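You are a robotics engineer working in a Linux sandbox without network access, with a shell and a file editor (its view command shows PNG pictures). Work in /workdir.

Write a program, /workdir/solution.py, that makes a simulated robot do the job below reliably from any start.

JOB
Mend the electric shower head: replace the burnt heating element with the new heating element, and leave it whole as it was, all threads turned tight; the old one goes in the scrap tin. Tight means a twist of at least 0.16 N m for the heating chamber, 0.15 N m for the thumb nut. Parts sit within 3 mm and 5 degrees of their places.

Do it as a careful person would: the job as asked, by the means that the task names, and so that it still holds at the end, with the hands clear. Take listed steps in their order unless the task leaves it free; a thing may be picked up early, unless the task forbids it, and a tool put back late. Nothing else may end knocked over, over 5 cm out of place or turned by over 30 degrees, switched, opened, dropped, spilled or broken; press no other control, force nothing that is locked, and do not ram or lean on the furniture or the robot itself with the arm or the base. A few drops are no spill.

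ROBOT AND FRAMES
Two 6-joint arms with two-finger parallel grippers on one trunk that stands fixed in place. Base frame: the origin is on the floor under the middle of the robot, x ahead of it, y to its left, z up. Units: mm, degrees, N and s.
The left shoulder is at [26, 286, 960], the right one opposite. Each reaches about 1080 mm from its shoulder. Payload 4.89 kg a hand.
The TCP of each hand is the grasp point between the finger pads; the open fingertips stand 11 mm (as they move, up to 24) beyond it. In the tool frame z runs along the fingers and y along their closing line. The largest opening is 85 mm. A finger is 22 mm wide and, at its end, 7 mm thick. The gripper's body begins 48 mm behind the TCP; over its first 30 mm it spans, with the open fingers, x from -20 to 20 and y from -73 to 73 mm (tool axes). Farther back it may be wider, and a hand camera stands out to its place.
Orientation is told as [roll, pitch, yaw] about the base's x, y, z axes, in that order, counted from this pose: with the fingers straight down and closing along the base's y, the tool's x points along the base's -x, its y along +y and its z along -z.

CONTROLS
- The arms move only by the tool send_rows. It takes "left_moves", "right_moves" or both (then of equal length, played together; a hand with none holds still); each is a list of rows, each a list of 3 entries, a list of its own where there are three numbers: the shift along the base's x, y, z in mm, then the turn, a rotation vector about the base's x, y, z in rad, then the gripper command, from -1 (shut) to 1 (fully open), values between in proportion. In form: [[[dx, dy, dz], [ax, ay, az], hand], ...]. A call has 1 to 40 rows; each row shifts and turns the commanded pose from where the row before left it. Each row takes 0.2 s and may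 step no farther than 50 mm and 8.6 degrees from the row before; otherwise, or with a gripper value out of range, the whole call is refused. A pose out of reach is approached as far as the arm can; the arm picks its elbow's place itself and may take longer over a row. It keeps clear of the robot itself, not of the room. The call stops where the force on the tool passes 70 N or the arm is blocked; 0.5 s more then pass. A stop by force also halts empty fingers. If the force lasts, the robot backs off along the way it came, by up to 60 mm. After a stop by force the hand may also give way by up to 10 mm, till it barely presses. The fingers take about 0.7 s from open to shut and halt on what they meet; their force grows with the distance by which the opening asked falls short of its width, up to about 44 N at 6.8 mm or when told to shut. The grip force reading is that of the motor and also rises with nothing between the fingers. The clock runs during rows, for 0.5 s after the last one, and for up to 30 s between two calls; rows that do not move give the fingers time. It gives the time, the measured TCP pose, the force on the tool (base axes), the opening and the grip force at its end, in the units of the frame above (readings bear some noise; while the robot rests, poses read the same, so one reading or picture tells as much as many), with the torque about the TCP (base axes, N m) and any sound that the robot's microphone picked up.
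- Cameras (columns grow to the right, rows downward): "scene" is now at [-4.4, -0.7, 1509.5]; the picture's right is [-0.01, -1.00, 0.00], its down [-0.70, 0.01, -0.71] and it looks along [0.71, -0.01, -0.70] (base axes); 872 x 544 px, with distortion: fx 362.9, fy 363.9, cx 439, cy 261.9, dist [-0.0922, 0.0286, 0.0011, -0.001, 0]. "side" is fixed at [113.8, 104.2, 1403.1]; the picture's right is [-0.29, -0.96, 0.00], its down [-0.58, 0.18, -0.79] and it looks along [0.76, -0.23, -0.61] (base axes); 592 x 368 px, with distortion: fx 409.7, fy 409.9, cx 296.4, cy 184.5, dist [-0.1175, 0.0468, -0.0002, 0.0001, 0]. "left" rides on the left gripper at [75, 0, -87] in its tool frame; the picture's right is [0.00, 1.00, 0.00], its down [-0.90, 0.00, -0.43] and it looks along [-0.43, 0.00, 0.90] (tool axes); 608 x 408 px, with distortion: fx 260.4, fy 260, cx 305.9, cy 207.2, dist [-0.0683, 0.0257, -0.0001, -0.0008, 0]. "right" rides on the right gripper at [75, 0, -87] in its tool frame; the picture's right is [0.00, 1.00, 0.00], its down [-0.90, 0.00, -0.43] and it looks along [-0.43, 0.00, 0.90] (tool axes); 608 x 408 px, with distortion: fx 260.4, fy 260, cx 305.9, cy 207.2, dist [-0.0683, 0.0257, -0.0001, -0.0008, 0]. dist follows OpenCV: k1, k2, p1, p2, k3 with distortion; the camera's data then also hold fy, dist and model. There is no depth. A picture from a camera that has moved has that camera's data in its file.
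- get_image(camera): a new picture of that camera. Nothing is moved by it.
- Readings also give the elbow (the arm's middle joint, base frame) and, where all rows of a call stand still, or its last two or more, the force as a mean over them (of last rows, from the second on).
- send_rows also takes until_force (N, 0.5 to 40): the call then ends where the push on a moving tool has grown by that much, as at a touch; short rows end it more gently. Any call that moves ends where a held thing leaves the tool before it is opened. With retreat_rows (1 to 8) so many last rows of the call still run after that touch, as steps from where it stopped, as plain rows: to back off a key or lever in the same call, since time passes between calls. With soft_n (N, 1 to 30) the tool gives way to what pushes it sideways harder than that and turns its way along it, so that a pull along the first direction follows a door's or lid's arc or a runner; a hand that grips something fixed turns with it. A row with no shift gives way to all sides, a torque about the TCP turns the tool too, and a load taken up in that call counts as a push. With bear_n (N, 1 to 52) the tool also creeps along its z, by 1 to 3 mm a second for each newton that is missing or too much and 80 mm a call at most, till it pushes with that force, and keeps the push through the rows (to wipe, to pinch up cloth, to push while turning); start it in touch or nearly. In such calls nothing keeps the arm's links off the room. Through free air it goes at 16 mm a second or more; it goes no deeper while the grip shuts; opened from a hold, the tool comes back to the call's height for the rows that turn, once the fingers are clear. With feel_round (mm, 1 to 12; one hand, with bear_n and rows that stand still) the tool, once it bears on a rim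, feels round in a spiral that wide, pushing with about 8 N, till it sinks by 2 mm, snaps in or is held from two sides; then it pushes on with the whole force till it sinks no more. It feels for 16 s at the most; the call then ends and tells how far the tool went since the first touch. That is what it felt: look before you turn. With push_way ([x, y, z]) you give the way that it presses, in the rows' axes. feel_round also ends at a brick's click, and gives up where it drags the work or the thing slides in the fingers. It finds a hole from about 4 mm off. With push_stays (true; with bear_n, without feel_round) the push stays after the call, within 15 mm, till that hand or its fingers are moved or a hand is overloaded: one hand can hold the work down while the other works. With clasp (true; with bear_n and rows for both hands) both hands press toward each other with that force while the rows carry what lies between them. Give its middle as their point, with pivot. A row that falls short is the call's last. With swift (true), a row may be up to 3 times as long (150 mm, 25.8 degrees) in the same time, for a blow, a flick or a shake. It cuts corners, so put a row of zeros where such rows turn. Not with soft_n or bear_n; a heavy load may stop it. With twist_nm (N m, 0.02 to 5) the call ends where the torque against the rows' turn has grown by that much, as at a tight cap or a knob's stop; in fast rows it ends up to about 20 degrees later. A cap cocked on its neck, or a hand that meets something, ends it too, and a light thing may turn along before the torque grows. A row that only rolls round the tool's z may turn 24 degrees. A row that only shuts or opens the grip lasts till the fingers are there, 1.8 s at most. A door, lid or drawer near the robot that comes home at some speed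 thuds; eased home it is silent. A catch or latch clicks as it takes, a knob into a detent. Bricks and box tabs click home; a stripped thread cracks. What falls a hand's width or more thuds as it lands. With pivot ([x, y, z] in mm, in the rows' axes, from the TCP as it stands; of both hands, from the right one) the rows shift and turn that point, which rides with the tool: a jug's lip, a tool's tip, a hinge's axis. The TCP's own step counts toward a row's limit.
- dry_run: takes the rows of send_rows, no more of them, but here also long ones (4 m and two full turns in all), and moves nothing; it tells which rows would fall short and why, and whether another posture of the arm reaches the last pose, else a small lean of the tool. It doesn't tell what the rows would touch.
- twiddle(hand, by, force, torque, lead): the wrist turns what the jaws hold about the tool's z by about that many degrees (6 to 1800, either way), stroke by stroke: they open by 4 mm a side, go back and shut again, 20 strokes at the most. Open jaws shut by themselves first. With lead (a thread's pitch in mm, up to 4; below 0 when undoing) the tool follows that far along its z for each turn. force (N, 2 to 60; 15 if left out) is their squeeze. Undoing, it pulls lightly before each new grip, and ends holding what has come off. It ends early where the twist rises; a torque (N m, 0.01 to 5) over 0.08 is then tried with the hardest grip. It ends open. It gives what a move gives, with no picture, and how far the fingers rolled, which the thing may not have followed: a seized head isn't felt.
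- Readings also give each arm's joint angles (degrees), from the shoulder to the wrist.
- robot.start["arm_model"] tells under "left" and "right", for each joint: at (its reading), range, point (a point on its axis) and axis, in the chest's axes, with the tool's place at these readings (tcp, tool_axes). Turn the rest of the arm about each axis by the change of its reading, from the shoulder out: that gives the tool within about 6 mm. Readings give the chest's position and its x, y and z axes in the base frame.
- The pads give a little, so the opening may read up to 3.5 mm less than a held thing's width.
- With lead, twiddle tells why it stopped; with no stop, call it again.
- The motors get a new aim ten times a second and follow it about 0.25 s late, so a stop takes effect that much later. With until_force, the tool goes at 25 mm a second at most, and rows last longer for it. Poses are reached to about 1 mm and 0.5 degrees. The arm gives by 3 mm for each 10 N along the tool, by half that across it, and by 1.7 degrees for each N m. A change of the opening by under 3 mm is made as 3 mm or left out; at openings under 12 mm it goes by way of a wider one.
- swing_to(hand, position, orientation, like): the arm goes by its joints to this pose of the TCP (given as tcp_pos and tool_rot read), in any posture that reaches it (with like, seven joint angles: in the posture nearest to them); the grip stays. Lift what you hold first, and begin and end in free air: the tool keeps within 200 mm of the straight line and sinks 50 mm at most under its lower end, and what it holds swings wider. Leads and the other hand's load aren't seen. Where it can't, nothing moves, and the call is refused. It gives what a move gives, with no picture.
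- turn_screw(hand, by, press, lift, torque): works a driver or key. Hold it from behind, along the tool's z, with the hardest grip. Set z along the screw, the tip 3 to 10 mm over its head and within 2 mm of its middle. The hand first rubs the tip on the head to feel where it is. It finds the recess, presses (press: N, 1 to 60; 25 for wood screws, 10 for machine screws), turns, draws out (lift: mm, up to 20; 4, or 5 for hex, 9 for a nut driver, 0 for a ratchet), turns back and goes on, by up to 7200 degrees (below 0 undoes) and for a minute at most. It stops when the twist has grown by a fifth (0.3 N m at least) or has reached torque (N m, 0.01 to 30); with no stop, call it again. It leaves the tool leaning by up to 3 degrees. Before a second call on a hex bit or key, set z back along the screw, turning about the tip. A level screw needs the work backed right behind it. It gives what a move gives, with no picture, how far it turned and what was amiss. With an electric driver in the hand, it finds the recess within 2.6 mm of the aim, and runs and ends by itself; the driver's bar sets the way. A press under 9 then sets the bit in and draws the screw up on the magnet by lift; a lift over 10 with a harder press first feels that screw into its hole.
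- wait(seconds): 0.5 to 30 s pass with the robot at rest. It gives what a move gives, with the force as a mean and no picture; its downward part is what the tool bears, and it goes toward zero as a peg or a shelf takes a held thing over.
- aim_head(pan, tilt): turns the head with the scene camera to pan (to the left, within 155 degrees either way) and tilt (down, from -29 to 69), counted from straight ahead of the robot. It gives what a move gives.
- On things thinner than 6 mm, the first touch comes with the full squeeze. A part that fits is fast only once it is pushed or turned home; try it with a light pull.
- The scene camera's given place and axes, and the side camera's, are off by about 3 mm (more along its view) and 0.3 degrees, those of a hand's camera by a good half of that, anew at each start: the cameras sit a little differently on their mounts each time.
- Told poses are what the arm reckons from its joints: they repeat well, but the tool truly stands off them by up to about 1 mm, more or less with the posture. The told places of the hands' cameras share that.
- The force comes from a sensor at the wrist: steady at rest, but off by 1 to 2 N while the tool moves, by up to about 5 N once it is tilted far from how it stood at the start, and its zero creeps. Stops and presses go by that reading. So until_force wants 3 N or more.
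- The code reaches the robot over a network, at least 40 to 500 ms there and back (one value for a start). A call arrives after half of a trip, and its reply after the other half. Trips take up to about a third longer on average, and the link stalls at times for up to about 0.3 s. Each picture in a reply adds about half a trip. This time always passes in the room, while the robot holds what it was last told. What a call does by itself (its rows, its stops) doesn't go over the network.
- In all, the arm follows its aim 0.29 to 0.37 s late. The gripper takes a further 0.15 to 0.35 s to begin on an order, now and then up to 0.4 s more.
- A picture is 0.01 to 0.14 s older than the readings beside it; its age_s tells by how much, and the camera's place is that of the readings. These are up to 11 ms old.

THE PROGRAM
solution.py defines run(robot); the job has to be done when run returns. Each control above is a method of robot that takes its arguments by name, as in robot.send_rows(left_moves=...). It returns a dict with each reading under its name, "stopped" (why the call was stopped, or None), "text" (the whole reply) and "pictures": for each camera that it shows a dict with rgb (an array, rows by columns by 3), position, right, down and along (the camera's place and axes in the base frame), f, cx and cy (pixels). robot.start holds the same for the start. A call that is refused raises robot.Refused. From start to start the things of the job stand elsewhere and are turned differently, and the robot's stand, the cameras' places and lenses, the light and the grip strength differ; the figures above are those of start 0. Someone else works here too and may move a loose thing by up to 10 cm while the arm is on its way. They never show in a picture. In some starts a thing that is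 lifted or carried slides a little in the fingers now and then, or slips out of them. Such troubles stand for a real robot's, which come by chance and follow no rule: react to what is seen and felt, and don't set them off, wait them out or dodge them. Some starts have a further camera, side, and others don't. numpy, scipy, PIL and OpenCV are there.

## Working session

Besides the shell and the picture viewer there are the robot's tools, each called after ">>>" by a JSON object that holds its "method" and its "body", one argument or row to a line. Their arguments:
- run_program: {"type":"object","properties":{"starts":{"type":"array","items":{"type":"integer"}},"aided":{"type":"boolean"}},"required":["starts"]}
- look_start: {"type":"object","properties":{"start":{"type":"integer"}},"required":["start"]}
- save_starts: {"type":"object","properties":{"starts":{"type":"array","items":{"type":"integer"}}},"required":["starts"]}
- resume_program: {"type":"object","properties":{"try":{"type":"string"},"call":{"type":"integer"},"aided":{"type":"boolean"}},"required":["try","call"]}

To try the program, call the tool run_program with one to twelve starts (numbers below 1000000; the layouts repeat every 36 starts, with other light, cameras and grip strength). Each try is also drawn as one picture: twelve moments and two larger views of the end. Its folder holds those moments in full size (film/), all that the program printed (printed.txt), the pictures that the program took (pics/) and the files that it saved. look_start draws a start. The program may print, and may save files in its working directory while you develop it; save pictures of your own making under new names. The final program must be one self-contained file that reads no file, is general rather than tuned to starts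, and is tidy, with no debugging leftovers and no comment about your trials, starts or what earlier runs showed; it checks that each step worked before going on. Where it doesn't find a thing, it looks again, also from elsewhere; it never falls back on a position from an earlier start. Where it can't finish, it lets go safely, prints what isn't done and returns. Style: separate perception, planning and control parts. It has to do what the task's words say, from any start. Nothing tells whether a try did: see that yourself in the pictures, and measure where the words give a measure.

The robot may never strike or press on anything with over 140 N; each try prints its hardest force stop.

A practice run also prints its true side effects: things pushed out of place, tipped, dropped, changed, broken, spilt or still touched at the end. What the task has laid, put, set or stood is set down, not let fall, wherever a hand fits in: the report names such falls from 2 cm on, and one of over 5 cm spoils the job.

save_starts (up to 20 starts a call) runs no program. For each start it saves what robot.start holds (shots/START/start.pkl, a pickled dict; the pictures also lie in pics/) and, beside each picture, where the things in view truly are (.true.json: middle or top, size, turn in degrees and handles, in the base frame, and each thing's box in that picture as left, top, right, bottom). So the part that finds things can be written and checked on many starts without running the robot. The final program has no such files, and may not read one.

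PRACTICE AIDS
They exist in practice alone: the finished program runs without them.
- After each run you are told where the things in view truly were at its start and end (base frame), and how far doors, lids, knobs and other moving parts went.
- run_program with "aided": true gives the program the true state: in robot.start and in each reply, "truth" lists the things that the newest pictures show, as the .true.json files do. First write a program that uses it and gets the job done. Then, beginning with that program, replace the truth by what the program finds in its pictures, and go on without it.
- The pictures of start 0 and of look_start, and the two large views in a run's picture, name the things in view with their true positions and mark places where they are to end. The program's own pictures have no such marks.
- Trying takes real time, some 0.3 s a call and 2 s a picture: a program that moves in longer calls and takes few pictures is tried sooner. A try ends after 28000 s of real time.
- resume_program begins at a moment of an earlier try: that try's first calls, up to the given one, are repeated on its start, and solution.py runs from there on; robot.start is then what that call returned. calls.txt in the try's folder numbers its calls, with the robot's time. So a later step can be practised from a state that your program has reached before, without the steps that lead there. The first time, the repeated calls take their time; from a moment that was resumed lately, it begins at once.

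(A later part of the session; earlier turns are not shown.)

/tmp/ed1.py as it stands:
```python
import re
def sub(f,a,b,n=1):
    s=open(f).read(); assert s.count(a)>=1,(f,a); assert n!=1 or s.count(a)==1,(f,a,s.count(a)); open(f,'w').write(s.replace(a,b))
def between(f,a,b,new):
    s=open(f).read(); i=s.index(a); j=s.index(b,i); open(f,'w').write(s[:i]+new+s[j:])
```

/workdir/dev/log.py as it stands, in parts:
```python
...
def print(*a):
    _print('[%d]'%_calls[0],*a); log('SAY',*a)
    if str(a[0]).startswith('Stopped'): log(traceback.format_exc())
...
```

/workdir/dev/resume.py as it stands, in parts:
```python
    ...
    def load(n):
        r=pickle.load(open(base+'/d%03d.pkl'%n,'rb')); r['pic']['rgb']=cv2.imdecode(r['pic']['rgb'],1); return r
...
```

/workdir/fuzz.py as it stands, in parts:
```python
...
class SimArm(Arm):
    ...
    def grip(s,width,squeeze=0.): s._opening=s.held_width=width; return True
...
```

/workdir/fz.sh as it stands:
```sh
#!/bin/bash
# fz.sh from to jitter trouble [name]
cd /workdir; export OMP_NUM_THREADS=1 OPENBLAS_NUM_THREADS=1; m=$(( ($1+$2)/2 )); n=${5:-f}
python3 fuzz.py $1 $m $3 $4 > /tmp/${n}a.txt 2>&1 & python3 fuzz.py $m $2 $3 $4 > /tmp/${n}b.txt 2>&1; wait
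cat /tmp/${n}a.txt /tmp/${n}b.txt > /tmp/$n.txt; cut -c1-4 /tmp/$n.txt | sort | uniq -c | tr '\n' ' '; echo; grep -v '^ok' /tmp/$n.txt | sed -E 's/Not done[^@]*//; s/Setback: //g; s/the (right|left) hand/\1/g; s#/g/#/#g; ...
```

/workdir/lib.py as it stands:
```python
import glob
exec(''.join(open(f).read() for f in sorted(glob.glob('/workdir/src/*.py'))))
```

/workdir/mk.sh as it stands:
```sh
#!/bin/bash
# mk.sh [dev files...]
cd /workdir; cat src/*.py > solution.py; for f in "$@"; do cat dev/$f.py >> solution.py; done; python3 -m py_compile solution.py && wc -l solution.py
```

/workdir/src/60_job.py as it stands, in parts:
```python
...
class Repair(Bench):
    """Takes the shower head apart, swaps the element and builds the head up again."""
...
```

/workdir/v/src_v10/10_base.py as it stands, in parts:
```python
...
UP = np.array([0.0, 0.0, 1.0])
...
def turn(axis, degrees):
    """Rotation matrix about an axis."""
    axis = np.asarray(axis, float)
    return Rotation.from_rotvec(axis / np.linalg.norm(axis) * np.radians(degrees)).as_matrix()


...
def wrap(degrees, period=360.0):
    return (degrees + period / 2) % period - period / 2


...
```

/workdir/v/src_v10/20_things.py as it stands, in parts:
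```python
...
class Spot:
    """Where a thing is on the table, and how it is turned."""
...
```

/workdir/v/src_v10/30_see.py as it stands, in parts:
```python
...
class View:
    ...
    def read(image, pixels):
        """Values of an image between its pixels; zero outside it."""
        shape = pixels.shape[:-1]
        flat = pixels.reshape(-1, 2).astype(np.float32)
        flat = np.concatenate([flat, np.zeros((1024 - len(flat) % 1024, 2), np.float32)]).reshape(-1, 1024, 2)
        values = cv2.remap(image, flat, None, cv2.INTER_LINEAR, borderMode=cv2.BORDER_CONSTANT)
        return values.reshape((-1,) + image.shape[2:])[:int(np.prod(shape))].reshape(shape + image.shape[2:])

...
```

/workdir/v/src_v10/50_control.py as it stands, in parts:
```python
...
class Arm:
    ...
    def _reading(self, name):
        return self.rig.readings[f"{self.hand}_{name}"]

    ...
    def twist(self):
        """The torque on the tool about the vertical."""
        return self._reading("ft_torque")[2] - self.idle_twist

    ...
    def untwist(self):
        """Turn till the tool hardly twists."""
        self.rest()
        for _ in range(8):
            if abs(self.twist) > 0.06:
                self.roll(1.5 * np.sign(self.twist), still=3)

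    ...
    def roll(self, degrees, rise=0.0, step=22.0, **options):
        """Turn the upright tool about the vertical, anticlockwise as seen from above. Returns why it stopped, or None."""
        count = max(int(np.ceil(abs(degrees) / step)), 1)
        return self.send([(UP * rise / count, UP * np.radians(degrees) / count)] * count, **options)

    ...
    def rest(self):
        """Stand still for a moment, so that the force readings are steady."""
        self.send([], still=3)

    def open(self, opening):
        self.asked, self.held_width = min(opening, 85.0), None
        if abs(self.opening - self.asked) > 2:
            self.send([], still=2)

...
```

```bash
cd /workdir && cat fuzz.py; cat dev/resume.py
```

```text
"""Kinematic stand-in for the robot: runs the whole job with true perception, to find planner dead ends."""
import sys,pickle,glob,time,traceback,os,ds
os.environ['OMP_NUM_THREADS']=os.environ['OPENBLAS_NUM_THREADS']='1'
import lib
from lib import *
MAPS=pickle.load(open('v/maps.pkl','rb')); W=None; VERB=False
def caller(n=2): return sys._getframe(n).f_code.co_name
def where():
    f=sys._getframe(1); names=[]; part=''
    while f:
        if isinstance(f.f_locals.get('self'),Repair) and f.f_code.co_name not in('run','<lambda>','persist','bring'): names.append(f.f_code.co_name)
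        if isinstance(f.f_locals.get('part'),Part): part=f.f_locals['part'].name.split()[-1 if 'element' not in f.f_locals['part'].name else 0]+':'
        f=f.f_back
    return part+'/'.join(names[::-1])
def note(s):
    W.notes.append(s)
    if VERB: print('   NOTE',s)
lib.print=lambda s:note(s[:70]+' @'+W.last)
class World: pass
class SimArm(Arm):
    def __init__(s,rig,hand):
        s.rig,s.hand=rig,hand; s.model=Kinematics(rig.readings,hand); s._pose=Arm.pose.fget(s); s._opening=85.; s.aim,s.asked,s.held_width=s._pose,85.,None
    pose=property(lambda s:s._pose); opening=property(lambda s:s._opening); lift=twist=0.0
    def tare(s): pass
    def ease(s): pass
    def open(s,o):
        s.asked=s._opening=min(o,85.); s.held_width=None
    def grip(s,width,squeeze=0.): s._opening=s.held_width=width; return True
    def tug(s): return caller()!='unscrew'
    def nudge(s,height,step=1.5,still=2):
        s.rig.heard='snap'
        if height>0: s.send([(UP*height,np.zeros(3))])
    def feel(s,goal,force,step=5.):
        touch=force in(3.5,4.0)
        r=s.follow(s.model.glide(s.aim,goal.raised(9) if touch else goal,15.))
        return touch or bool(r)
    def send(s,steps,still=0,**o):
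        poses=[]; p=s.aim; W.last=where()
        for a,b in steps: p=Pose(p.position+a,Rotation.from_rotvec(b).as_matrix()@p.axes); poses.append(p)
        if not poses: return None
        W.rows+=len(poses); pos,ax=np.array([q.position for q in poses]),np.array([q.axes for q in poses])
        ok=s.model.reaches(pos,ax,np.array([0,0,1,0,-12,0])); n=len(poses) if ok.all() else int(np.argmin(ok)); why=None if ok.all() else 'out of reach'
        if n:
            c,r=s.model.balls(pos[:n],ax[:n],s._opening,W.job.grasp if s.hand=='right' and s.held_width else None); other=s.rig.arms['left' if s.hand=='right' else 'right']
            g=gaps_to_balls(c,r,*other.balls())
            if g.min()<3 and 'stand_up' not in W.last: n=int(np.argmax(g<3)); why='meets other arm'
            if n:
                g=gaps_to_posts(c[:n],r,W.hard).min()
                if g<0: note('HIT leaflet %.0f %s @%s'%(g,s.hand,W.last))
                if caller(3)=='move' and caller(4) in('go','go_left','near_pipe','survey'):
                    g=gaps_to_posts(c[:n],r,true_layout().posts()).min()
                    if g<-3: note('HIT thing %.0f %s @%s'%(g,s.hand,W.last))
                s.aim=poses[n-1]; s._pose=s.aim.shifted(W.rng.normal(0,.35,3))
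        if VERB: print(s.hand[0],W.last,len(poses),s.aim.position.round(),round(s.aim.yaw),why or '')
        if why: note('STOP %s %s @%s'%(s.hand,why,W.last)); s.aim=s._pose
        return why
_wt=Planner.way_to_take
def _wt2(self,part,spot,prefer):
    r=_wt(self,part,spot,prefer)
    if VERB: print('   TAKE',part.name,spot.xy.round(),round(spot.yaw),spot.tilt,'head',self.layout.head.xy.round(),'lean',r[0].lean,'yaw %.0f room %.1f'%r[1:])
    return r
Planner.way_to_take=_wt2
def true_layout():
    L=copy(W.job.layout); L.head=W.head; L.block=W.block; L.tin=W.tin; L.laid={p:W.laid.get(p,s) for p,s in L.laid.items()}; return L
class SimView:
    def __init__(s,pose): s.tool=pose
    def past(s,g): return s
    between=past
    def sees(s,xy):
        if s.tool is None: return True
        l=s.tool.local(at(xy,TABLE_Z+20))-(75,0,-87); z=l@(-.43,0,.9); return z>0 and abs(l[1]/z)<1.1 and -.75<l@(-.9,0,-.43)/z<.42
class SimRig(Rig):
    def __init__(s,robot): s.readings=dict(robot); s.arms={h:SimArm(s,h) for h in('left','right')}; s.heard=''; s.mount=None
    def first_views(s): return [SimView(None)]
    def look(s,c): return SimView(s.arms[c].pose if c=='right' else None)
    def face(s,xy): pass
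lib.Rig=SimRig
def seen(spot): return Spot(spot.xy+W.rng.normal(0,.5,2),spot.yaw+W.rng.normal(0,.5),spot.tilt%180)
def thing(shape):
    if shape in(BLOCK,SLOT,SPARE): return W.block
    if shape is TIN: return W.tin
    for d in(SHAPES,LYING_SHAPES):
        for p,sh in d.items():
            if sh is shape: return W.laid.get(p)
    return W.head
def f_near(view,shape,guess):
    t=thing(shape); return replace(seen(t),tilt=guess.tilt) if t and distance(t.xy,guess.xy)<9 and view.sees(t.xy) else None
def f_in(t,views,tiles): return seen(t) if t and len(tiles) and np.abs(np.array(tiles)-t.xy).max(1).min()<36 and any(v.sees(t.xy) for v in views) else None
lib.find_near=f_near; lib.find_within=lambda v,sh,tiles,others=():f_in(thing(sh),v,tiles); lib.find_head=lambda v,tiles,f:f_in(W.head,[v],tiles)
lib.find_part=lambda v,p,tiles:f_in(W.laid.get(p),[v],tiles); lib.calibrate=lambda v,h,f:(seen(W.head),None); lib.find_held=lambda v,g:g
lib.find_on_face=lambda *a:None; lib.find_seated=lambda v,h,p:None if caller()=='locate' else 0.; lib.lies_in_tin=lambda v,t:OLD not in W.laid
def add(self,views):
    self.seen,self.wood,self.floor=W.map; _add(self,[])
_add=TableMap.add; TableMap.add=add
def spin(self,part):
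    self.regrip(part,0.,clockwise=False); self.right.roll(self.right.roll_room()[0]*W.rng.random())
Repair.screw_on=spin
def wrapm(cls,name,before=None,after=None):
    f=getattr(cls,name)
    def g(self,*a,**k):
        if before: before(self,*a)
        r=f(self,*a,**k)
        if after: after(self,*a)
        return r
    setattr(cls,name,g)
def put(self,top):
    if caller(3)=='lay_aside': W.laid[self.grasp.part]=copy(self.layout.laid[self.grasp.part])
wrapm(Repair,'let_go',before=put)
wrapm(Repair,'close_on',after=lambda self,g,p:W.laid.pop(g.part,None))
def drawn(self):
    if self.left.held_width and caller(3)=='shift_head':
        new=Spot(self.left.pose.point(W.in_left.position)[:2],W.head.yaw+wrap(self.left.pose.yaw-W.left_yaw)); note(('slip: ' if distance(new.xy,W.head.xy)<47 and W.wedge else '')+'drew %.0f mm %.0f deg'%(distance(new.xy,W.head.xy),wrap(new.yaw-W.head.yaw))); W.head=new
def held(self,pose): W.in_left=Pose(self.left.pose.local(W.head.pose.position),None); W.left_yaw=self.left.pose.yaw
wrapm(Bench,'release_head',before=drawn); wrapm(Bench,'close_on_pipe',after=held)
def free_place(xy,radius,but,least,most):
    L=true_layout(); posts=np.concatenate([L.posts(but),L.table.clutter]); 
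    if but==('head',): posts=posts[np.linalg.norm(posts[:,:2]-xy,axis=1)>100]
    if but==('block',) or but==('tin',): posts=posts[np.linalg.norm(posts[:,:2]-xy,axis=1)>77]
    if W.job.left.held_width:
        c,r=W.job.left.balls(); low=c[:,2]-r<TABLE_Z+60; posts=np.concatenate([posts,np.column_stack([c[low,:2],r[low],r[low]])])
    for _ in range(40):
        new=xy+heading(W.rng.uniform(0,360))*W.rng.uniform(least,most)
        if (np.linalg.norm(posts[:,:2]-new,axis=1)-posts[:,2]).min()>radius+W.margin and L.table.room_at(new)[0]>radius*.7+15: return new
    return xy
def meddle(key):
    def f(self,*a):
        k=key if key!='part' else a[0]
        if W.move==k or W.move=='block' and k is NEW and NEW in self.layout.in_block:
            t={'head':W.head,'tin':W.tin,'block':W.block}.get(W.move) or W.laid.get(k)
            if t:
                r={'head':62,'tin':70,'block':48}.get(W.move) or k.radius
                new=free_place(t.xy,r,(W.move,),60,100); note('moved %s %s>%s'%(getattr(W.move,'name',W.move),t.xy.round(),new.round())); t.xy=new; W.move=None
    return f
wrapm(Repair,'over_part',before=meddle('part')); wrapm(Repair,'scrap',before=meddle('tin')); wrapm(Bench,'hold_head',before=meddle('head'))
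def slipping(name):
    def f(self,part):
        if W.slip==(name,part):
            W.slip=None; right=self.right; self.rise(self.layout.tallest+HEADROOM+self.grasp.foot[2]); xy=free_place(right.pose.position[:2],max(part.radius,part.height/2*(part in LYING_SHAPES)),(),0,130)
            if W.wedge:
                a=W.head.yaw+W.rng.choice([-1,1])*W.rng.uniform(30,150); ly=not part.stands or part in(*RINGS,CHAMBER) and W.rng.random()<.5; way=W.rng.choice([0,90,180,270])
                r=part.radius if not ly or way%180 else 7 if part in RINGS else 29 if way==0 else 75*(part is CHAMBER) or 31
                W.laid[part]=Spot(W.head.xy+heading(a)*(50+r),a+way,90*ly); right.held_width=None; note('slip %s at %d lying %s way %d'%(part.name,wrap(a-W.head.yaw),ly,way)); raise Setback('slipped')
            if np.any(xy!=right.pose.position[:2]):
                W.laid[part]=Spot(xy,W.rng.uniform(0,360),90*(not part.stands or part in RINGS or part is CHAMBER and W.rng.random()<.5)); right.held_width=None
                note('slip %s %s lying %s'%(part.name,xy.round(),W.laid[part].tilt)); raise Setback('slipped')
    return f
for n in('lay_aside','put_on','scrap','plug_in'): wrapm(Repair,n,before=slipping(n))
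def flip(self,*a):
    if W.flip and self.grasp.part is NUT: W.flip=False; self.start_over(NUT,'slipped',True)
wrapm(Repair,'lower_into_place',before=flip)
wrapm(Repair,'lay_aside',before=lambda self,p:self.grasp.lean and note('slip: lean %d'%self.grasp.lean+' '*len(W.notes)))
_starts={}
def one(seed,jitter,trouble):
    global W
    W=World(); rng=W.rng=np.random.default_rng(seed); keys=sorted(MAPS); s=keys[seed%len(keys)]; m=MAPS[s]; W.notes=[]; W.rows=0; W.last=''; W.laid={}; W.margin=8
    if s not in _starts: _starts[s]={k:v for k,v in ds.start(s%36)[0].items() if k!='pictures'}
    seen_,wood,floor=(m[k].astype(float) for k in('seen','wood','floor'))
    for k,r in(('head',105),('tin',100)):
        near=(np.linalg.norm(TableMap.CELLS-m[k][0],axis=2)<r)&(floor<.4*seen_); wood[near]=seen_[near]
    W.map=seen_,wood,floor
    W.head,W.block,W.tin=(Spot(m[k][0]+rng.uniform(-1,1,2)*jitter*a,m[k][1]+rng.uniform(-1,1)*jitter*b) for k,a,b in(('head',1,1),('block',1,1),('tin',.7,1)))
    lf=m['T'].get('leaflet'); W.hard=np.zeros((0,4)) if not lf else np.array([(*Spot(lf['xy'],lf['yaw']).point(a,-72+.55*z,0)[:2],4,TABLE_Z+z) for a in range(-185,186,20) for z in range(15,266,25)])
    W.move=W.slip=None
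    if trouble==1: W.move=[NUT,SEAL,FACE,SIEVE,CHAMBER,'head','head','head','tin','block'][rng.integers(10)]
    W.wedge=trouble==5
    if trouble==6: W.move="head"
    if trouble in(2,5): W.slip=[(n,p) for n in('lay_aside','put_on') for p in PARTS[:5]].__add__([('scrap',OLD),('plug_in',NEW)])[rng.integers(12)]
    if trouble==3: W.slip=[(n,p) for n in('lay_aside','put_on') for p in RINGS][rng.integers(4)]
    W.flip=trouble==4
    t=time.time(); W.job=Repair(_starts[s]); W.job.run()
    bad=any(n.startswith('Stopped') for n in W.notes); odd=[n for n in W.notes if not n.startswith(('Setback: slipped',)) and 'not where it had been' not in n and 'too close' not in n]
    out=[]
    for n in odd:
        if n not in out: out.append(n)
    print('FAIL' if bad else 'warn' if any(not n.startswith(('moved','slip')) for n in odd) else 'ok  ',seed,'L%d'%(s%36),'%.0fs'%(time.time()-t),W.rows,' | '.join(out),flush=True)
if __name__=='__main__':
    a,b,jitter,trouble=map(int,sys.argv[1:5]); VERB=a+1==b
    for seed in range(a,b): one(seed,jitter,trouble)

# ---------------- dev: go on from a slip in an earlier try ----------------
import glob
def run(robot):
    sys.path.insert(0,'/workdir'); import ds
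    plan=eval(open('/workdir/dev/resume_plan.txt').read()); base='/workdir/runs/'+plan['try']
    start=dict(ds.start(int(plan['try'].rsplit('start')[-1])%36)[0]); start.update(robot.start)
    class R:
        Refused=robot.Refused
        def __getattr__(s,n): return start if n=='start' else getattr(robot,n)
    job=Repair(R()); L=job.layout; P={p.name:p for p in PARTS}
    def load(n):
        r=pickle.load(open(base+'/d%03d.pkl'%n,'rb')); r['pic']['rgb']=cv2.imdecode(r['pic']['rgb'],1); return r
    rs=[load(n) for n in range(1,plan['pic']+1)]; r=rs[-1]
    L.table.add([View(q['pic'],{h:(Pose(a[0],a[1]),*a[2:]) for h,a in q['arms'].items()},q['camera'] if q['camera'] in q['arms'] else None) for q in rs if 'survey' in q['where'] or q['where']==''])
    L.head,L.block,L.tin=Spot(*r['head']),Spot(*r['block']),Spot(*r['tin']); L.map_clutter(); job.rig.mount=r['mount']
    L.fitted=[P[n] for n in r['fitted']]; L.laid={P[n]:Spot(x) for n,x in r['laid'].items()}
    if r['hold']: job.left.held_width=21.0; job.left.asked=0.0
    job.survey=lambda:None
    if plan.get('only'):
        for name,deliver in plan['only']: job.persist(job.bring,P[name],getattr(job,deliver))
        return job.withdraw()
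    job.run()
```

```bash
cd /workdir && cat > t_lay.py <<'EOF'
import pickle,numpy as np
from lib import *
M=pickle.load(open('v/maps.pkl','rb'))
for s in sorted(M,key=lambda s:s%36):
    m=M[s]; T=m['T']; n=T.get('woven napkin'); lf=T.get('leaflet')
    f=lambda k:'%5.0f %5.0f %4.0f'%(*m[k][0],m[k][1])
    print('%2d'%(s%36),f('head'),'|',f('block'),'|',f('tin'),'|',lf and (np.round(lf['xy']),lf['yaw']),'|',n and (np.round(n['xy']),n.get('yaw')))
EOF
python3 t_lay.py; grep -l "cannot reach" runs/*/printed.txt
```

```text
 0   817   -71  160 |   588   113   36 |   987  -241  -41 | (array([973., 134.]), -51.0) | (array([570., 460.]), None)
 0   816   -71  160 |   588   112   36 |   988  -242  -42 | (array([973., 134.]), -51.0) | (array([570., 460.]), None)
 1   668   -86 -172 |   618   138   37 |   989  -244  -55 | (array([984., 160.]), -27.0) | (array([570., 460.]), None)
 1   668   -87 -172 |   617   137   38 |   989  -248  -54 | (array([984., 160.]), -27.0) | (array([570., 460.]), None)
 2   828  -134   67 |   654    90   26 |  1017  -257  -67 | (array([1005.,  100.]), -50.0) | (array([605., 425.]), None)
 3   538  -554  146 |   555  -236  -16 |   590  -762   86 | (array([ 855., -507.]), -87.0) | (array([778.,  23.]), None)
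 4   816  -224  171 |   636     5   31 |  1046  -321  -44 | (array([1017.,   43.]), -41.0) | (array([605., 354.]), None)
 5   768   -82   97 |   647   136   34 |  1014  -200  -20 | (array([1021.,  181.]), -58.0) | (array([605., 496.]), None)
 6   772   -18  204 |   623   121  -63 |   989  -231  -66 | (array([993., 155.]), -50.0) | (array([570., 460.]), None)
 7   855   -99  143 |   633   120  -43 |  1020  -236  -61 | (array([983., 113.]), -43.0) | (array([570., 460.]), None)
 8   678  -121   76 |   625   110  -51 |  1011  -229  -29 | (array([993., 129.]), -46.0) | (array([570., 460.]), None)
 9   758   -26  130 |   626   198  -27 |  1012  -142  -78 | (array([986., 222.]), -45.0) | (array([570., 531.]), None)
10   760   -82  179 |   655    77  -29 |  1023  -250  -31 | (array([1032.,  107.]), -42.0) | (array([605., 425.]), None)
11   800  -107  157 |   619   100  -56 |  1001  -241  -52 | (array([1008.,  136.]), -44.0) | (array([570., 460.]), None)
12   834  -133   98 |   627   113  -50 |   999  -231  -67 | (array([1004.,  130.]), -53.0) | (array([570., 460.]), None)
13   770  -133  151 |   632   117  -72 |  1021  -224  -55 | (array([976., 126.]), -38.0) | (array([570., 460.]), None)
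14   854  -206  169 |   671   108  -54 |  1070  -241  -25 | (array([1067.,  120.]), -44.0) | (array([640., 460.]), None)
14   854  -207  169 |   671   108   36 |  1069  -242  -25 | (array([1067.,  120.]), -44.0) | (array([640., 460.]), None)
15   722   -34  168 |   589   113  -36 |  1004  -253  -39 | (array([999., 135.]), -41.0) | (array([570., 460.]), None)
16   606  -518   94 |   547  -252  -85 |   601  -761  -83 | (array([ 841., -490.]), -75.0) | (array([778.,  23.]), None)
17   817   -71  202 |   609   105  -36 |  1019  -235  -72 | (array([986., 120.]), -46.0) | (array([570., 460.]), None)
18   777  -214   59 |   658    26   25 |  1032  -364  -35 | (array([1018.,   50.]), -52.0) | (array([605., 354.]), None)
19   844   -56  174 |   617   111  -44 |  1010  -218  -58 | (array([984., 142.]), -41.0) | (array([570., 460.]), None)
20   825    13 -176 |   637   167   41 |  1034  -210  -39 | (array([1035.,  159.]), -48.0) | (array([605., 496.]), None)
20   825    14 -176 |   636   167   41 |  1033  -209  -39 | (array([1035.,  159.]), -48.0) | (array([605., 496.]), None)
21   823  -179  144 |   604   173  -42 |  1005  -177  -39 | (array([975., 224.]), -52.0) | (array([570., 531.]), None)
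21   823  -178  144 |   604   173  -42 |  1006  -175  -38 | (array([975., 224.]), -52.0) | (array([570., 531.]), None)
22   779  -236  126 |   610   102   21 |   988  -245  -60 | (array([1006.,  138.]), -56.0) | (array([570., 460.]), None)
23   850  -131  166 |   665    82  -34 |  1013  -267  -35 | (array([1017.,  118.]), -34.0) | (array([605., 425.]), None)
24   792  -208   68 |   660    74   18 |  1021  -267  -47 | (array([1029.,   82.]), -50.0) | (array([605., 425.]), None)
24   793  -207   69 |   660    75   18 |  1020  -264  -47 | (array([1029.,   82.]), -50.0) | (array([605., 425.]), None)
25   846   -66  156 |   609   121   26 |  1011  -225  -82 | (array([990., 124.]), -32.0) | (array([570., 460.]), None)
25   846   -67  155 |   609   120   26 |  1012  -228  -81 | (array([990., 124.]), -32.0) | (array([570., 460.]), None)
26   816   -66  148 |   612   113   28 |   996  -216  -31 | (array([974., 123.]), -46.0) | (array([570., 460.]), None)
26   817   -66  148 |   612   113   28 |   996  -215  -31 | (array([974., 123.]), -46.0) | (array([570., 460.]), None)
27   460  -587   72 |   530  -252   17 |   525  -770   85 | (array([ 808., -494.]), -88.0) | (array([728.,  23.]), None)
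27   461  -587   71 |   531  -252   17 |   525  -772   85 | (array([ 807., -494.]), -88.0) | (array([728.,  23.]), None)
27   461  -586   71 |   531  -252   17 |   525  -772   84 | (array([ 808., -494.]), -88.0) | (array([728.,  23.]), None)
28   825  -121 -167 |   613   120   41 |   984  -225  -64 | (array([998., 146.]), -59.0) | (array([570., 460.]), None)
28   825  -122 -167 |   613   119   41 |   984  -225  -64 | (array([998., 146.]), -59.0) | (array([570., 460.]), None)
29   770   -18  157 |   615   131  -41 |   992  -249  -32 | (array([969., 142.]), -48.0) | (array([570., 460.]), None)
29   771   -17  157 |   614   132  -42 |   992  -248  -32 | (array([969., 142.]), -48.0) | (array([570., 460.]), None)
30   813   -77  107 |   624   128   43 |   996  -236  -34 | (array([997., 134.]), -51.0) | (array([570., 460.]), None)
30   813   -77  107 |   624   129   43 |   996  -235  -34 | (array([997., 134.]), -51.0) | (array([570., 460.]), None)
31   866  -176  151 |   652     2  -35 |  1032  -319  -13 | (array([1011.,   37.]), -57.0) | (array([605., 354.]), None)
32   718   -66 -159 |   610   106   30 |  1008  -225  -71 | (array([970., 134.]), -57.0) | (array([570., 460.]), None)
33   799   -90 -172 |   591   192   36 |  1022  -160  -53 | (array([1001.,  205.]), -48.0) | (array([570., 531.]), None)
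34   473  -557   82 |   583  -247   15 |   585  -776   57 | (array([ 859., -496.]), -99.0) | (array([778.,  23.]), None)
runs/025_start320/printed.txt
```

```bash
cd /workdir && cat > t_lay.py <<'EOF'
import pickle,numpy as np
from lib import *
M=pickle.load(open('v/maps.pkl','rb')); rows={}
for s in sorted(M,key=lambda s:s%36):
    m=M[s]; T=m['T']; n=np.array(T['woven napkin']['xy'][:2]); th=-45 if n[1]>200 else -90
    R=turn(UP,-th)[:2,:2]; t=lambda p:R@(np.array(p[:2])-n)
    rows[s%36]=(th,t((0,0)).round(),t(m['head'][0]).round(),round(wrap(m['head'][1]-th-180)),t(m['block'][0]).round(),t(m['tin'][0]).round(),round(wrap(m['tin'][1]-th,180)),t(T['leaflet']['xy']).round(),T['leaflet']['yaw']-th)
for k,r in sorted(rows.items(),key=lambda kr:(kr[1][0],*kr[1][1],kr[1][3])): print(k,*r)
print(cat:=open('runs/025_start320/printed.txt').read()[:600])
EOF
python3 t_lay.py
```

```text
34 -90 [  23. -778.] [ 580. -305.] -8 [ 270. -195.] [ 799. -193.] -33 [519.  81.] -9.0
16 -90 [  23. -778.] [ 541. -172.] 4 [ 275. -231.] [ 784. -177.] 7 [513.  63.] 15.0
3 -90 [  23. -778.] [ 577. -240.] 56 [ 259. -223.] [ 785. -188.] -4 [530.  77.] 3.0
27 -90 [  23. -728.] [ 609. -267.] -19 [ 275. -197.] [ 795. -203.] -6 [517.  80.] 2.0
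18 -45 [-177. -678.] [ 524. -280.] -76 [ 269. -195.] [ 809. -206.] 10 [507.  77.] -7.0
31 -45 [-177. -678.] [ 559. -190.] 16 [ 282. -215.] [ 777. -174.] 32 [511.  63.] -12.0
4 -45 [-177. -678.] [ 558. -259.] 36 [ 269. -224.] [ 789. -166.] 1 [511.  71.] 4.0
14 -45 [-127. -778.] [ 623. -321.] 34 [ 271. -227.] [ 800. -193.] 20 [542.  62.] 1.0
2 -45 [-127. -728.] [ 553. -237.] -68 [ 272. -202.] [ 774. -190.] -22 [513.  53.] -5.0
24 -45 [-127. -728.] [ 580. -314.] -66 [ 287. -208.] [ 781. -193.] -2 [542.  57.] -5.0
23 -45 [-127. -728.] [ 566. -220.] 31 [ 285. -200.] [ 777. -201.] 10 [508.  74.] 11.0
10 -45 [-127. -728.] [ 468. -249.] 44 [ 281. -211.] [ 773. -182.] 14 [527.  77.] 3.0
8 -45 [ -78. -728.] [ 487. -334.] -59 [ 286. -209.] [ 799. -175.] 16 [533.  65.] -1.0
12 -45 [ -78. -728.] [ 606. -232.] -37 [ 286. -205.] [ 792. -185.] -22 [540.  74.] -8.0
30 -45 [ -78. -728.] [ 551. -208.] -28 [ 273. -196.] [ 793. -190.] 11 [532.  71.] -6.0
22 -45 [ -78. -728.] [ 640. -344.] -9 [ 281. -225.] [ 794. -203.] -15 [536.  81.] -11.0
7 -45 [ -78. -728.] [ 597. -194.] 8 [ 285. -196.] [ 810. -174.] -16 [537.  47.] 2.0
26 -45 [ -78. -728.] [ 546. -198.] 13 [ 275. -216.] [ 779. -176.] 14 [524.  47.] -1.0
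13 -45 [ -78. -728.] [ 561. -278.] 16 [ 286. -199.] [ 803. -165.] -10 [523.  51.] 7.0
25 -45 [ -78. -728.] [ 568. -177.] 20 [ 268. -212.] [ 799. -174.] -36 [535.  59.] 13.0
11 -45 [ -78. -728.] [ 564. -238.] 22 [ 289. -220.] [ 800. -191.] -7 [539.  81.] 1.0
29 -45 [ -78. -728.] [ 479. -195.] 22 [ 263. -200.] [ 799. -202.] 13 [507.  57.] -3.0
0 -45 [ -78. -728.] [ 550. -202.] 25 [ 259. -233.] [ 791. -201.] 3 [515.  54.] -6.0
15 -45 [ -78. -728.] [ 457. -242.] 33 [ 259. -232.] [ 811. -197.] 6 [533.  74.] 4.0
19 -45 [ -78. -728.] [ 559. -171.] 39 [ 280. -213.] [ 791. -168.] -13 [518.  68.] 4.0
1 -45 [ -78. -728.] [ 456. -317.] 53 [ 262. -195.] [ 797. -204.] -9 [505.  81.] 18.0
28 -45 [ -78. -728.] [ 592. -231.] 58 [ 271. -211.] [ 778. -192.] -19 [525.  81.] -14.0
32 -45 [ -78. -728.] [ 477. -268.] 66 [ 279. -222.] [ 794. -175.] -26 [513.  52.] -12.0
17 -45 [ -78. -728.] [ 550. -201.] 67 [ 279. -223.] [ 809. -174.] -27 [535.  54.] -1.0
6 -45 [ -78. -728.] [ 481. -195.] 69 [ 277. -202.] [ 785. -192.] -21 [515.  83.] -5.0
5 -45 [ -77. -779.] [ 524. -293.] -38 [ 284. -225.] [ 781. -203.] 25 [517.  71.] -13.0
20 -45 [ -77. -779.] [ 497. -186.] 49 [ 255. -210.] [ 801. -196.] 6 [542.  66.] -3.0
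9 -45 [ -28. -779.] [ 527. -261.] -5 [ 275. -196.] [ 788. -163.] -33 [513.  76.] 0.0
21 -45 [ -28. -779.] [ 681. -322.] 9 [ 277. -229.] [ 807. -191.] 7 [503.  69.] -7.0
33 -45 [ -28. -779.] [ 601. -278.] 53 [ 254. -225.] [ 808. -169.] -8 [535.  74.] -3.0
[31] Stopped: the left hand cannot reach the shower head's pipe. Not done: take off the thumb nut, take off the seal ring, take off the spray face, take off the sieve disc, take off the heating chamber, scrap the burnt heating element, plug in the new heating element, put back the heating chamber, put back the sieve disc, put back the spray face, put back the seal ring, put back the thumb nut.
```

```bash
cd /workdir && python3 - <<'EOF'
import sys; sys.path.insert(0,'/tmp')
from ed1 import *
sub('fuzz.py',"""    lf=m['T'].get('leaflet');""","""    tag=''
    if jitter==7:
        n=np.array(m['T']['woven napkin']['xy'][:2]); th=-45 if n[1]>200 else -90; t=np.array([rng.uniform(455,665),rng.uniform(-345,-168)]); y=rng.uniform(-77,72)
        W.head=Spot(n+turn(UP,th)[:2,:2]@t,y+th+180); tag='%d %s %s %.0f'%(th,(turn(UP,-th)[:2,:2]@-n).round(),t.round(),y)
    lf=m['T'].get('leaflet');""")
sub('fuzz.py',"'L%d'%(s%36),","'L%d'%(s%36),tag,")
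EOF
cat > dev/twist.py <<'EOF'

# ---------------- dev: measure the twist that undoes a part ----------------
def run(robot):
    sys.path.insert(0,'/workdir'); import ds
    start=dict(ds.start(0)[0]); start.update(robot.start)
    class R:
        Refused=robot.Refused
        def __getattr__(s,n): return start if n=='start' else getattr(robot,n)
    job=Repair(R()); right=job.right; w=right.opening
    right.open(w+14)
    zs=[]
    for _ in range(4): right.rest(); zs.append(right._reading('ft_torque')[2])
    right.idle_twist=np.mean(zs); print('zero',zs)
    right.grip(w); out=[]
    for _ in range(14):
        right.roll(2.0,still=3); out.append(round(right.twist,2))
    print('undo',out); out=[]
    for _ in range(40):
        right.roll(-2.0,still=3); out.append(round(right.twist,2))
    print('tighten',out,job.rig.heard)
EOF
./mk.sh log twist; (W=220 nohup ./fz.sh 1000 1200 7 0 f7 > /tmp/fz7.out 2>&1 &); grep -n 'tighten' runs/034_start603/calls.txt | head -2; sed -n '374,378p' runs/034_start603/calls.txt | cut -c1-150
```

```text
2217 solution.py
374 770.0 s send_rows
375 771.5 s send_rows
376 773.0 s send_rows
377 774.2 s send_rows
378 774.2 s get_image
```

>>> {"method": "resume_program", "body": {
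  "try": "034_start603",
  "call": 375
}}

```text
start 603: the program ran to its end; ended at 863 s after 60 calls; force stops 0; side effects: shower body is still touched; shower nut is still touched; picture: runs/035_start603/film.png
truly, at the start (base frame, mm): shower body middle [466.0, -571.0, 765.0], turned -108.0 degrees; spray face middle [461.0, -586.0, 814.0], turned -108.0 degrees; seal ring middle [461.0, -586.0, 842.0], turned -108.0 degrees; new heating element middle [531.0, -252.0, 775.0], turned -73.0 degrees; thumb nut middle [461.0, -586.0, 853.0], turned -108.0 degrees; scrap tin top [526.0, -771.0, 744.0], turned -95.0 degrees; scrap tin middle [526.0, -771.0, 756.0], turned -95.0 degrees; spares block middle [531.0, -252.0, 750.0], turned -73.0 degrees; woven napkin middle [728.0, 23.0, 768.0], its own corners [[778.0, -6.0, 765.0], [693.0, 48.0, 740.0], [679.0, -45.0, 740.0], [819.0, -24.0, 740.0]], 23% lying open
truly, at the end (base frame, mm): shower body middle [464.0, -569.0, 765.0], turned -110.0 degrees; spray face middle [459.0, -585.0, 814.0], turned -111.0 degrees; seal ring middle [458.0, -584.0, 842.0], turned -128.0 degrees; new heating element middle [458.0, -584.0, 780.0], turned -110.0 degrees; heating chamber middle [458.0, -584.0, 804.0], turned -10.0 degrees; thumb nut middle [458.0, -584.0, 853.0], turned 114.0 degrees; burnt heating element middle [531.0, -730.0, 756.0], turned -102.0 degrees; scrap tin top [525.0, -771.0, 744.0], turned -95.0 degrees; scrap tin middle [525.0, -771.0, 756.0], turned -95.0 degrees; spares block middle [531.0, -252.0, 750.0], turned -73.0 degrees; leaflet middle [808.0, -494.0, 873.0], turned -88.0 degrees
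[5] zero [-0.01, 0.0, -0.01, 0.0]
[20] undo [np.float64(-0.12), np.float64(-0.14), np.float64(-0.16), np.float64(-0.18), np.float64(-0.14), np.float64(-0.12), np.float64(-0.14), np.float64(-0.12), np.float64(-0.1), np.float64(-0.08), np.float64(-0.1), np.float64(-0.08), np.float64(-0.06), np.float64(-0.06)]
[60] tighten [np.float64(0.06), np.float64(0.04), np.float64(0.06), np.float64(0.08), np.float64(0.08), np.float64(0.12), np.float64(0.15), np.float64(0.14), np.float64(0.14), np.float64(0.16), np.float64(0.18), np.float64(0.18), np.float64(0.22), np.float64(0.22), np.float64(0.22), np.float64(0.29), np.float64(0.26), np.float64(0.26), np.float64(0.34), np.float64(0.32), np.float64(0.34), np.float64(0.32), np.float64(0.34), np.float64(0.29), np.float64(0.26), np.float64(0.28), np.float64(0.28), np.float64(0.26), np.float64(0.26), np.float64(0.2), np.float64(0.16), np.float64(0.2), np.float64(0.16), np.float64(0.12), np.float64(0.1), np.float64(0.08), np.float64(0.06), np.float64(0.03), np.float64(0.12), np.float64(0.22)]
```

```bash
cd /workdir && grep 'chamber.*tighten' runs/034_start603/log.txt | cut -c1-170; python3 - <<'EOF'
s=open('dev/twist.py').read()
s=s.replace("range(14)","range(8)").replace("range(40)","range(22)").replace("round(right.twist,2)","float(round(right.twist,2))").replace("right.roll(-2.0,still=3); out.append(float(round(right.twist,2)))","right.roll(-2.0,still=3); out.append((float(round(right.twist,2)),job.rig.heard))")
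open('dev/twist.py','w').write(s)
EOF
./mk.sh log twist; cat /tmp/fz7.out
```

```text
254 527 chamber:put_on/screw_on/tighten R n4 w[0,0,-3] g0 > p[459.2,-585.6,818.1] y83 F[-0.5,0.9,0.2] T0.18 w47.6
255 528 chamber:put_on/screw_on/tighten R n4 w[0,0,-3] g0 > p[459.1,-585.5,818.1] y80 F[-0.3,0.3,0.2] T0.20 w47.6
256 530 chamber:put_on/screw_on/tighten R n4 w[0,0,-3] g0 > p[459.0,-585.4,818.1] y77 F[-0.3,0.4,0.4] T0.24 w47.6
257 531 chamber:put_on/screw_on/tighten R n4 w[0,0,-3] g0 > p[458.9,-585.4,818.0] y74 F[-0.1,-0.3,0.3] T0.28 w47.6
2217 solution.py
      7 FAIL     174 ok        19 warn 
warn 1001 L27 -90 [  23. -728.] [ 493. -322.] 70 8s 1087 drew 15 mm 0 deg
warn 1009 L1 -45 [ -78. -728.] [ 487. -180.] -68 16s 1115 drew 21 mm 24 deg
warn 1021 L13 -45 [ -78. -728.] [ 610. -206.] -68 10s 1120 drew 2 mm 24 deg
warn 1034 L21 -45 [ -28. -779.] [ 598. -184.] 65 12s 1128 drew 15 mm 0 deg
warn 1058 L2 -45 [-127. -728.] [ 619. -183.] -44 5s 1127 drew 15 mm 0 deg
warn 1060 L4 -45 [-177. -678.] [ 663. -191.] -35 7s 1236 drew 15 mm 0 deg
warn 1075 L19 -45 [ -78. -728.] [ 615. -187.] -68 10s 1273 drew 1 mm 24 deg
FAIL 1077 L27 -90 [  23. -728.] [ 560. -184.] -64 0s 116 Stopped: left cannot reach the shower head's pipe. @nut:take_off/over_head/shift_head/go
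FAIL 1078 L34 -90 [  23. -778.] [ 637. -214.] -12 0s 124 Stopped: left cannot reach the shower head's pipe. @nut:take_off/over_head/shift_head/go
warn 1080 L1 -45 [ -78. -728.] [ 629. -177.] -74 14s 1261 drew 30 mm 24 deg | drew 15 mm 0 deg
warn 1082 L21 -45 [ -28. -779.] [ 637. -173.] -36 7s 1178 drew 33 mm 0 deg
warn 1085 L24 -45 [-127. -728.] [ 535. -226.] -69 5s 1122 drew 16 mm 0 deg
warn 1092 L14 -45 [-127. -778.] [ 626. -200.] -67 5s 1155 drew 48 mm 0 deg
FAIL 1097 L27 -90 [  23. -728.] [ 597. -294.] -76 0s 122 Stopped: left cannot reach the shower head's pipe. @nut:take_off/over_head/shift_head/go
warn 1098 L28 -45 [ -78. -728.] [ 532. -200.] -77 8s 1115 drew 0 mm 12 deg
warn 1104 L0 -45 [ -78. -728.] [ 655. -183.] 38 7s 1244 drew 15 mm 0 deg
warn 1112 L8 -45 [ -78. -728.] [ 499. -216.] -65 5s 1131 drew 15 mm 0 deg
FAIL 1120 L16 -90 [  23. -778.] [ 619. -201.] -56 0s 121 Stopped: left cannot reach the shower head's pipe. @nut:take_off/over_head/shift_head/go
warn 1124 L20 -45 [ -77. -779.] [ 665. -194.] 6 6s 1182 drew 45 mm 0 deg
FAIL 1126 L34 -90 [  23. -778.] [ 611. -185.] -61 0s 119 Stopped: left cannot reach the shower head's pipe. @nut:take_off/over_head/shift_head/go
warn 1144 L26 -45 [ -78. -728.] [ 639. -260.] -76 8s 1151 drew 14 mm 12 deg
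warn 1147 L29 -45 [ -78. -728.] [ 649. -183.] 53 7s 1162 drew 15 mm 0 deg
warn 1158 L6 -45 [ -78. -728.] [ 650. -169.] 49 8s 1250 drew 14 mm 0 deg | drew 15 mm -0 deg
warn 1166 L14 -45 [-127. -778.] [ 537. -227.] -76 8s 1138 drew 15 mm 12 deg
FAIL 1168 L16 -90 [  23. -778.] [ 633. -173.] 56 0s 120 Stopped: left cannot reach the shower head's pipe. @nut:take_off/over_head/shift_head/go
FAIL 1184 L27 -90 [  23. -728.] [ 618. -175.] -57 0s 121 Stopped: left cannot reach the shower head's pipe. @nut:take_off/over_head/shift_head/go
```

>>> {"method": "resume_program", "body": {
  "try": "034_start603",
  "call": 257
}}

```text
start 603: the program ran to its end; ended at 587 s after 36 calls; force stops 0; side effects: shower body is still touched; shower chamber is still touched; picture: runs/036_start603/film.png
truly, at the start (base frame, mm): shower body middle [466.0, -571.0, 765.0], turned -108.0 degrees; spray face middle [461.0, -586.0, 814.0], turned -108.0 degrees; seal ring middle [461.0, -586.0, 842.0], turned -108.0 degrees; new heating element middle [531.0, -252.0, 775.0], turned -73.0 degrees; thumb nut middle [461.0, -586.0, 853.0], turned -108.0 degrees; scrap tin top [526.0, -771.0, 744.0], turned -95.0 degrees; scrap tin middle [526.0, -771.0, 756.0], turned -95.0 degrees; spares block middle [531.0, -252.0, 750.0], turned -73.0 degrees; woven napkin middle [728.0, 23.0, 768.0], its own corners [[778.0, -6.0, 765.0], [693.0, 48.0, 740.0], [679.0, -45.0, 740.0], [819.0, -24.0, 740.0]], 23% lying open
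truly, at the end (base frame, mm): shower body middle [464.0, -569.0, 765.0], turned -110.0 degrees; sieve disc middle [580.0, -550.0, 747.0], turned -108.0 degrees; spray face middle [389.0, -370.0, 764.0], turned -172.0 degrees; seal ring middle [364.0, -635.0, 744.0], turned -63.0 degrees; new heating element middle [459.0, -584.0, 780.0], turned -110.0 degrees; heating chamber middle [459.0, -584.0, 804.0], turned -10.0 degrees; thumb nut middle [556.0, -634.0, 747.0], turned 55.0 degrees; burnt heating element middle [531.0, -730.0, 756.0], turned -102.0 degrees; scrap tin top [525.0, -771.0, 744.0], turned -95.0 degrees; scrap tin middle [525.0, -771.0, 756.0], turned -95.0 degrees; spares block middle [531.0, -252.0, 750.0], turned -73.0 degrees; leaflet middle [808.0, -494.0, 873.0], turned -88.0 degrees
[5] zero [-0.01, -0.01, 0.0, -0.01]
[14] undo [-0.27, -0.23, -0.25, -0.21, -0.18, -0.12, -0.12, -0.06]
[36] tighten [(0.13, ''), (0.14, ''), (0.16, ''), (0.18, ''), (0.23, ''), (0.23, ''), (0.25, ''), (0.27, ''), (0.28, ''), (0.26, ''), (0.29, ''), (0.64, ''), (0.75, ''), (0.81, ''), (0.81, ''), (0.8, ''), (0.74, ''), (0.79, ''), (0.82, ''), (0.78, ''), (0.71, ''), (0.62, '')]
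```

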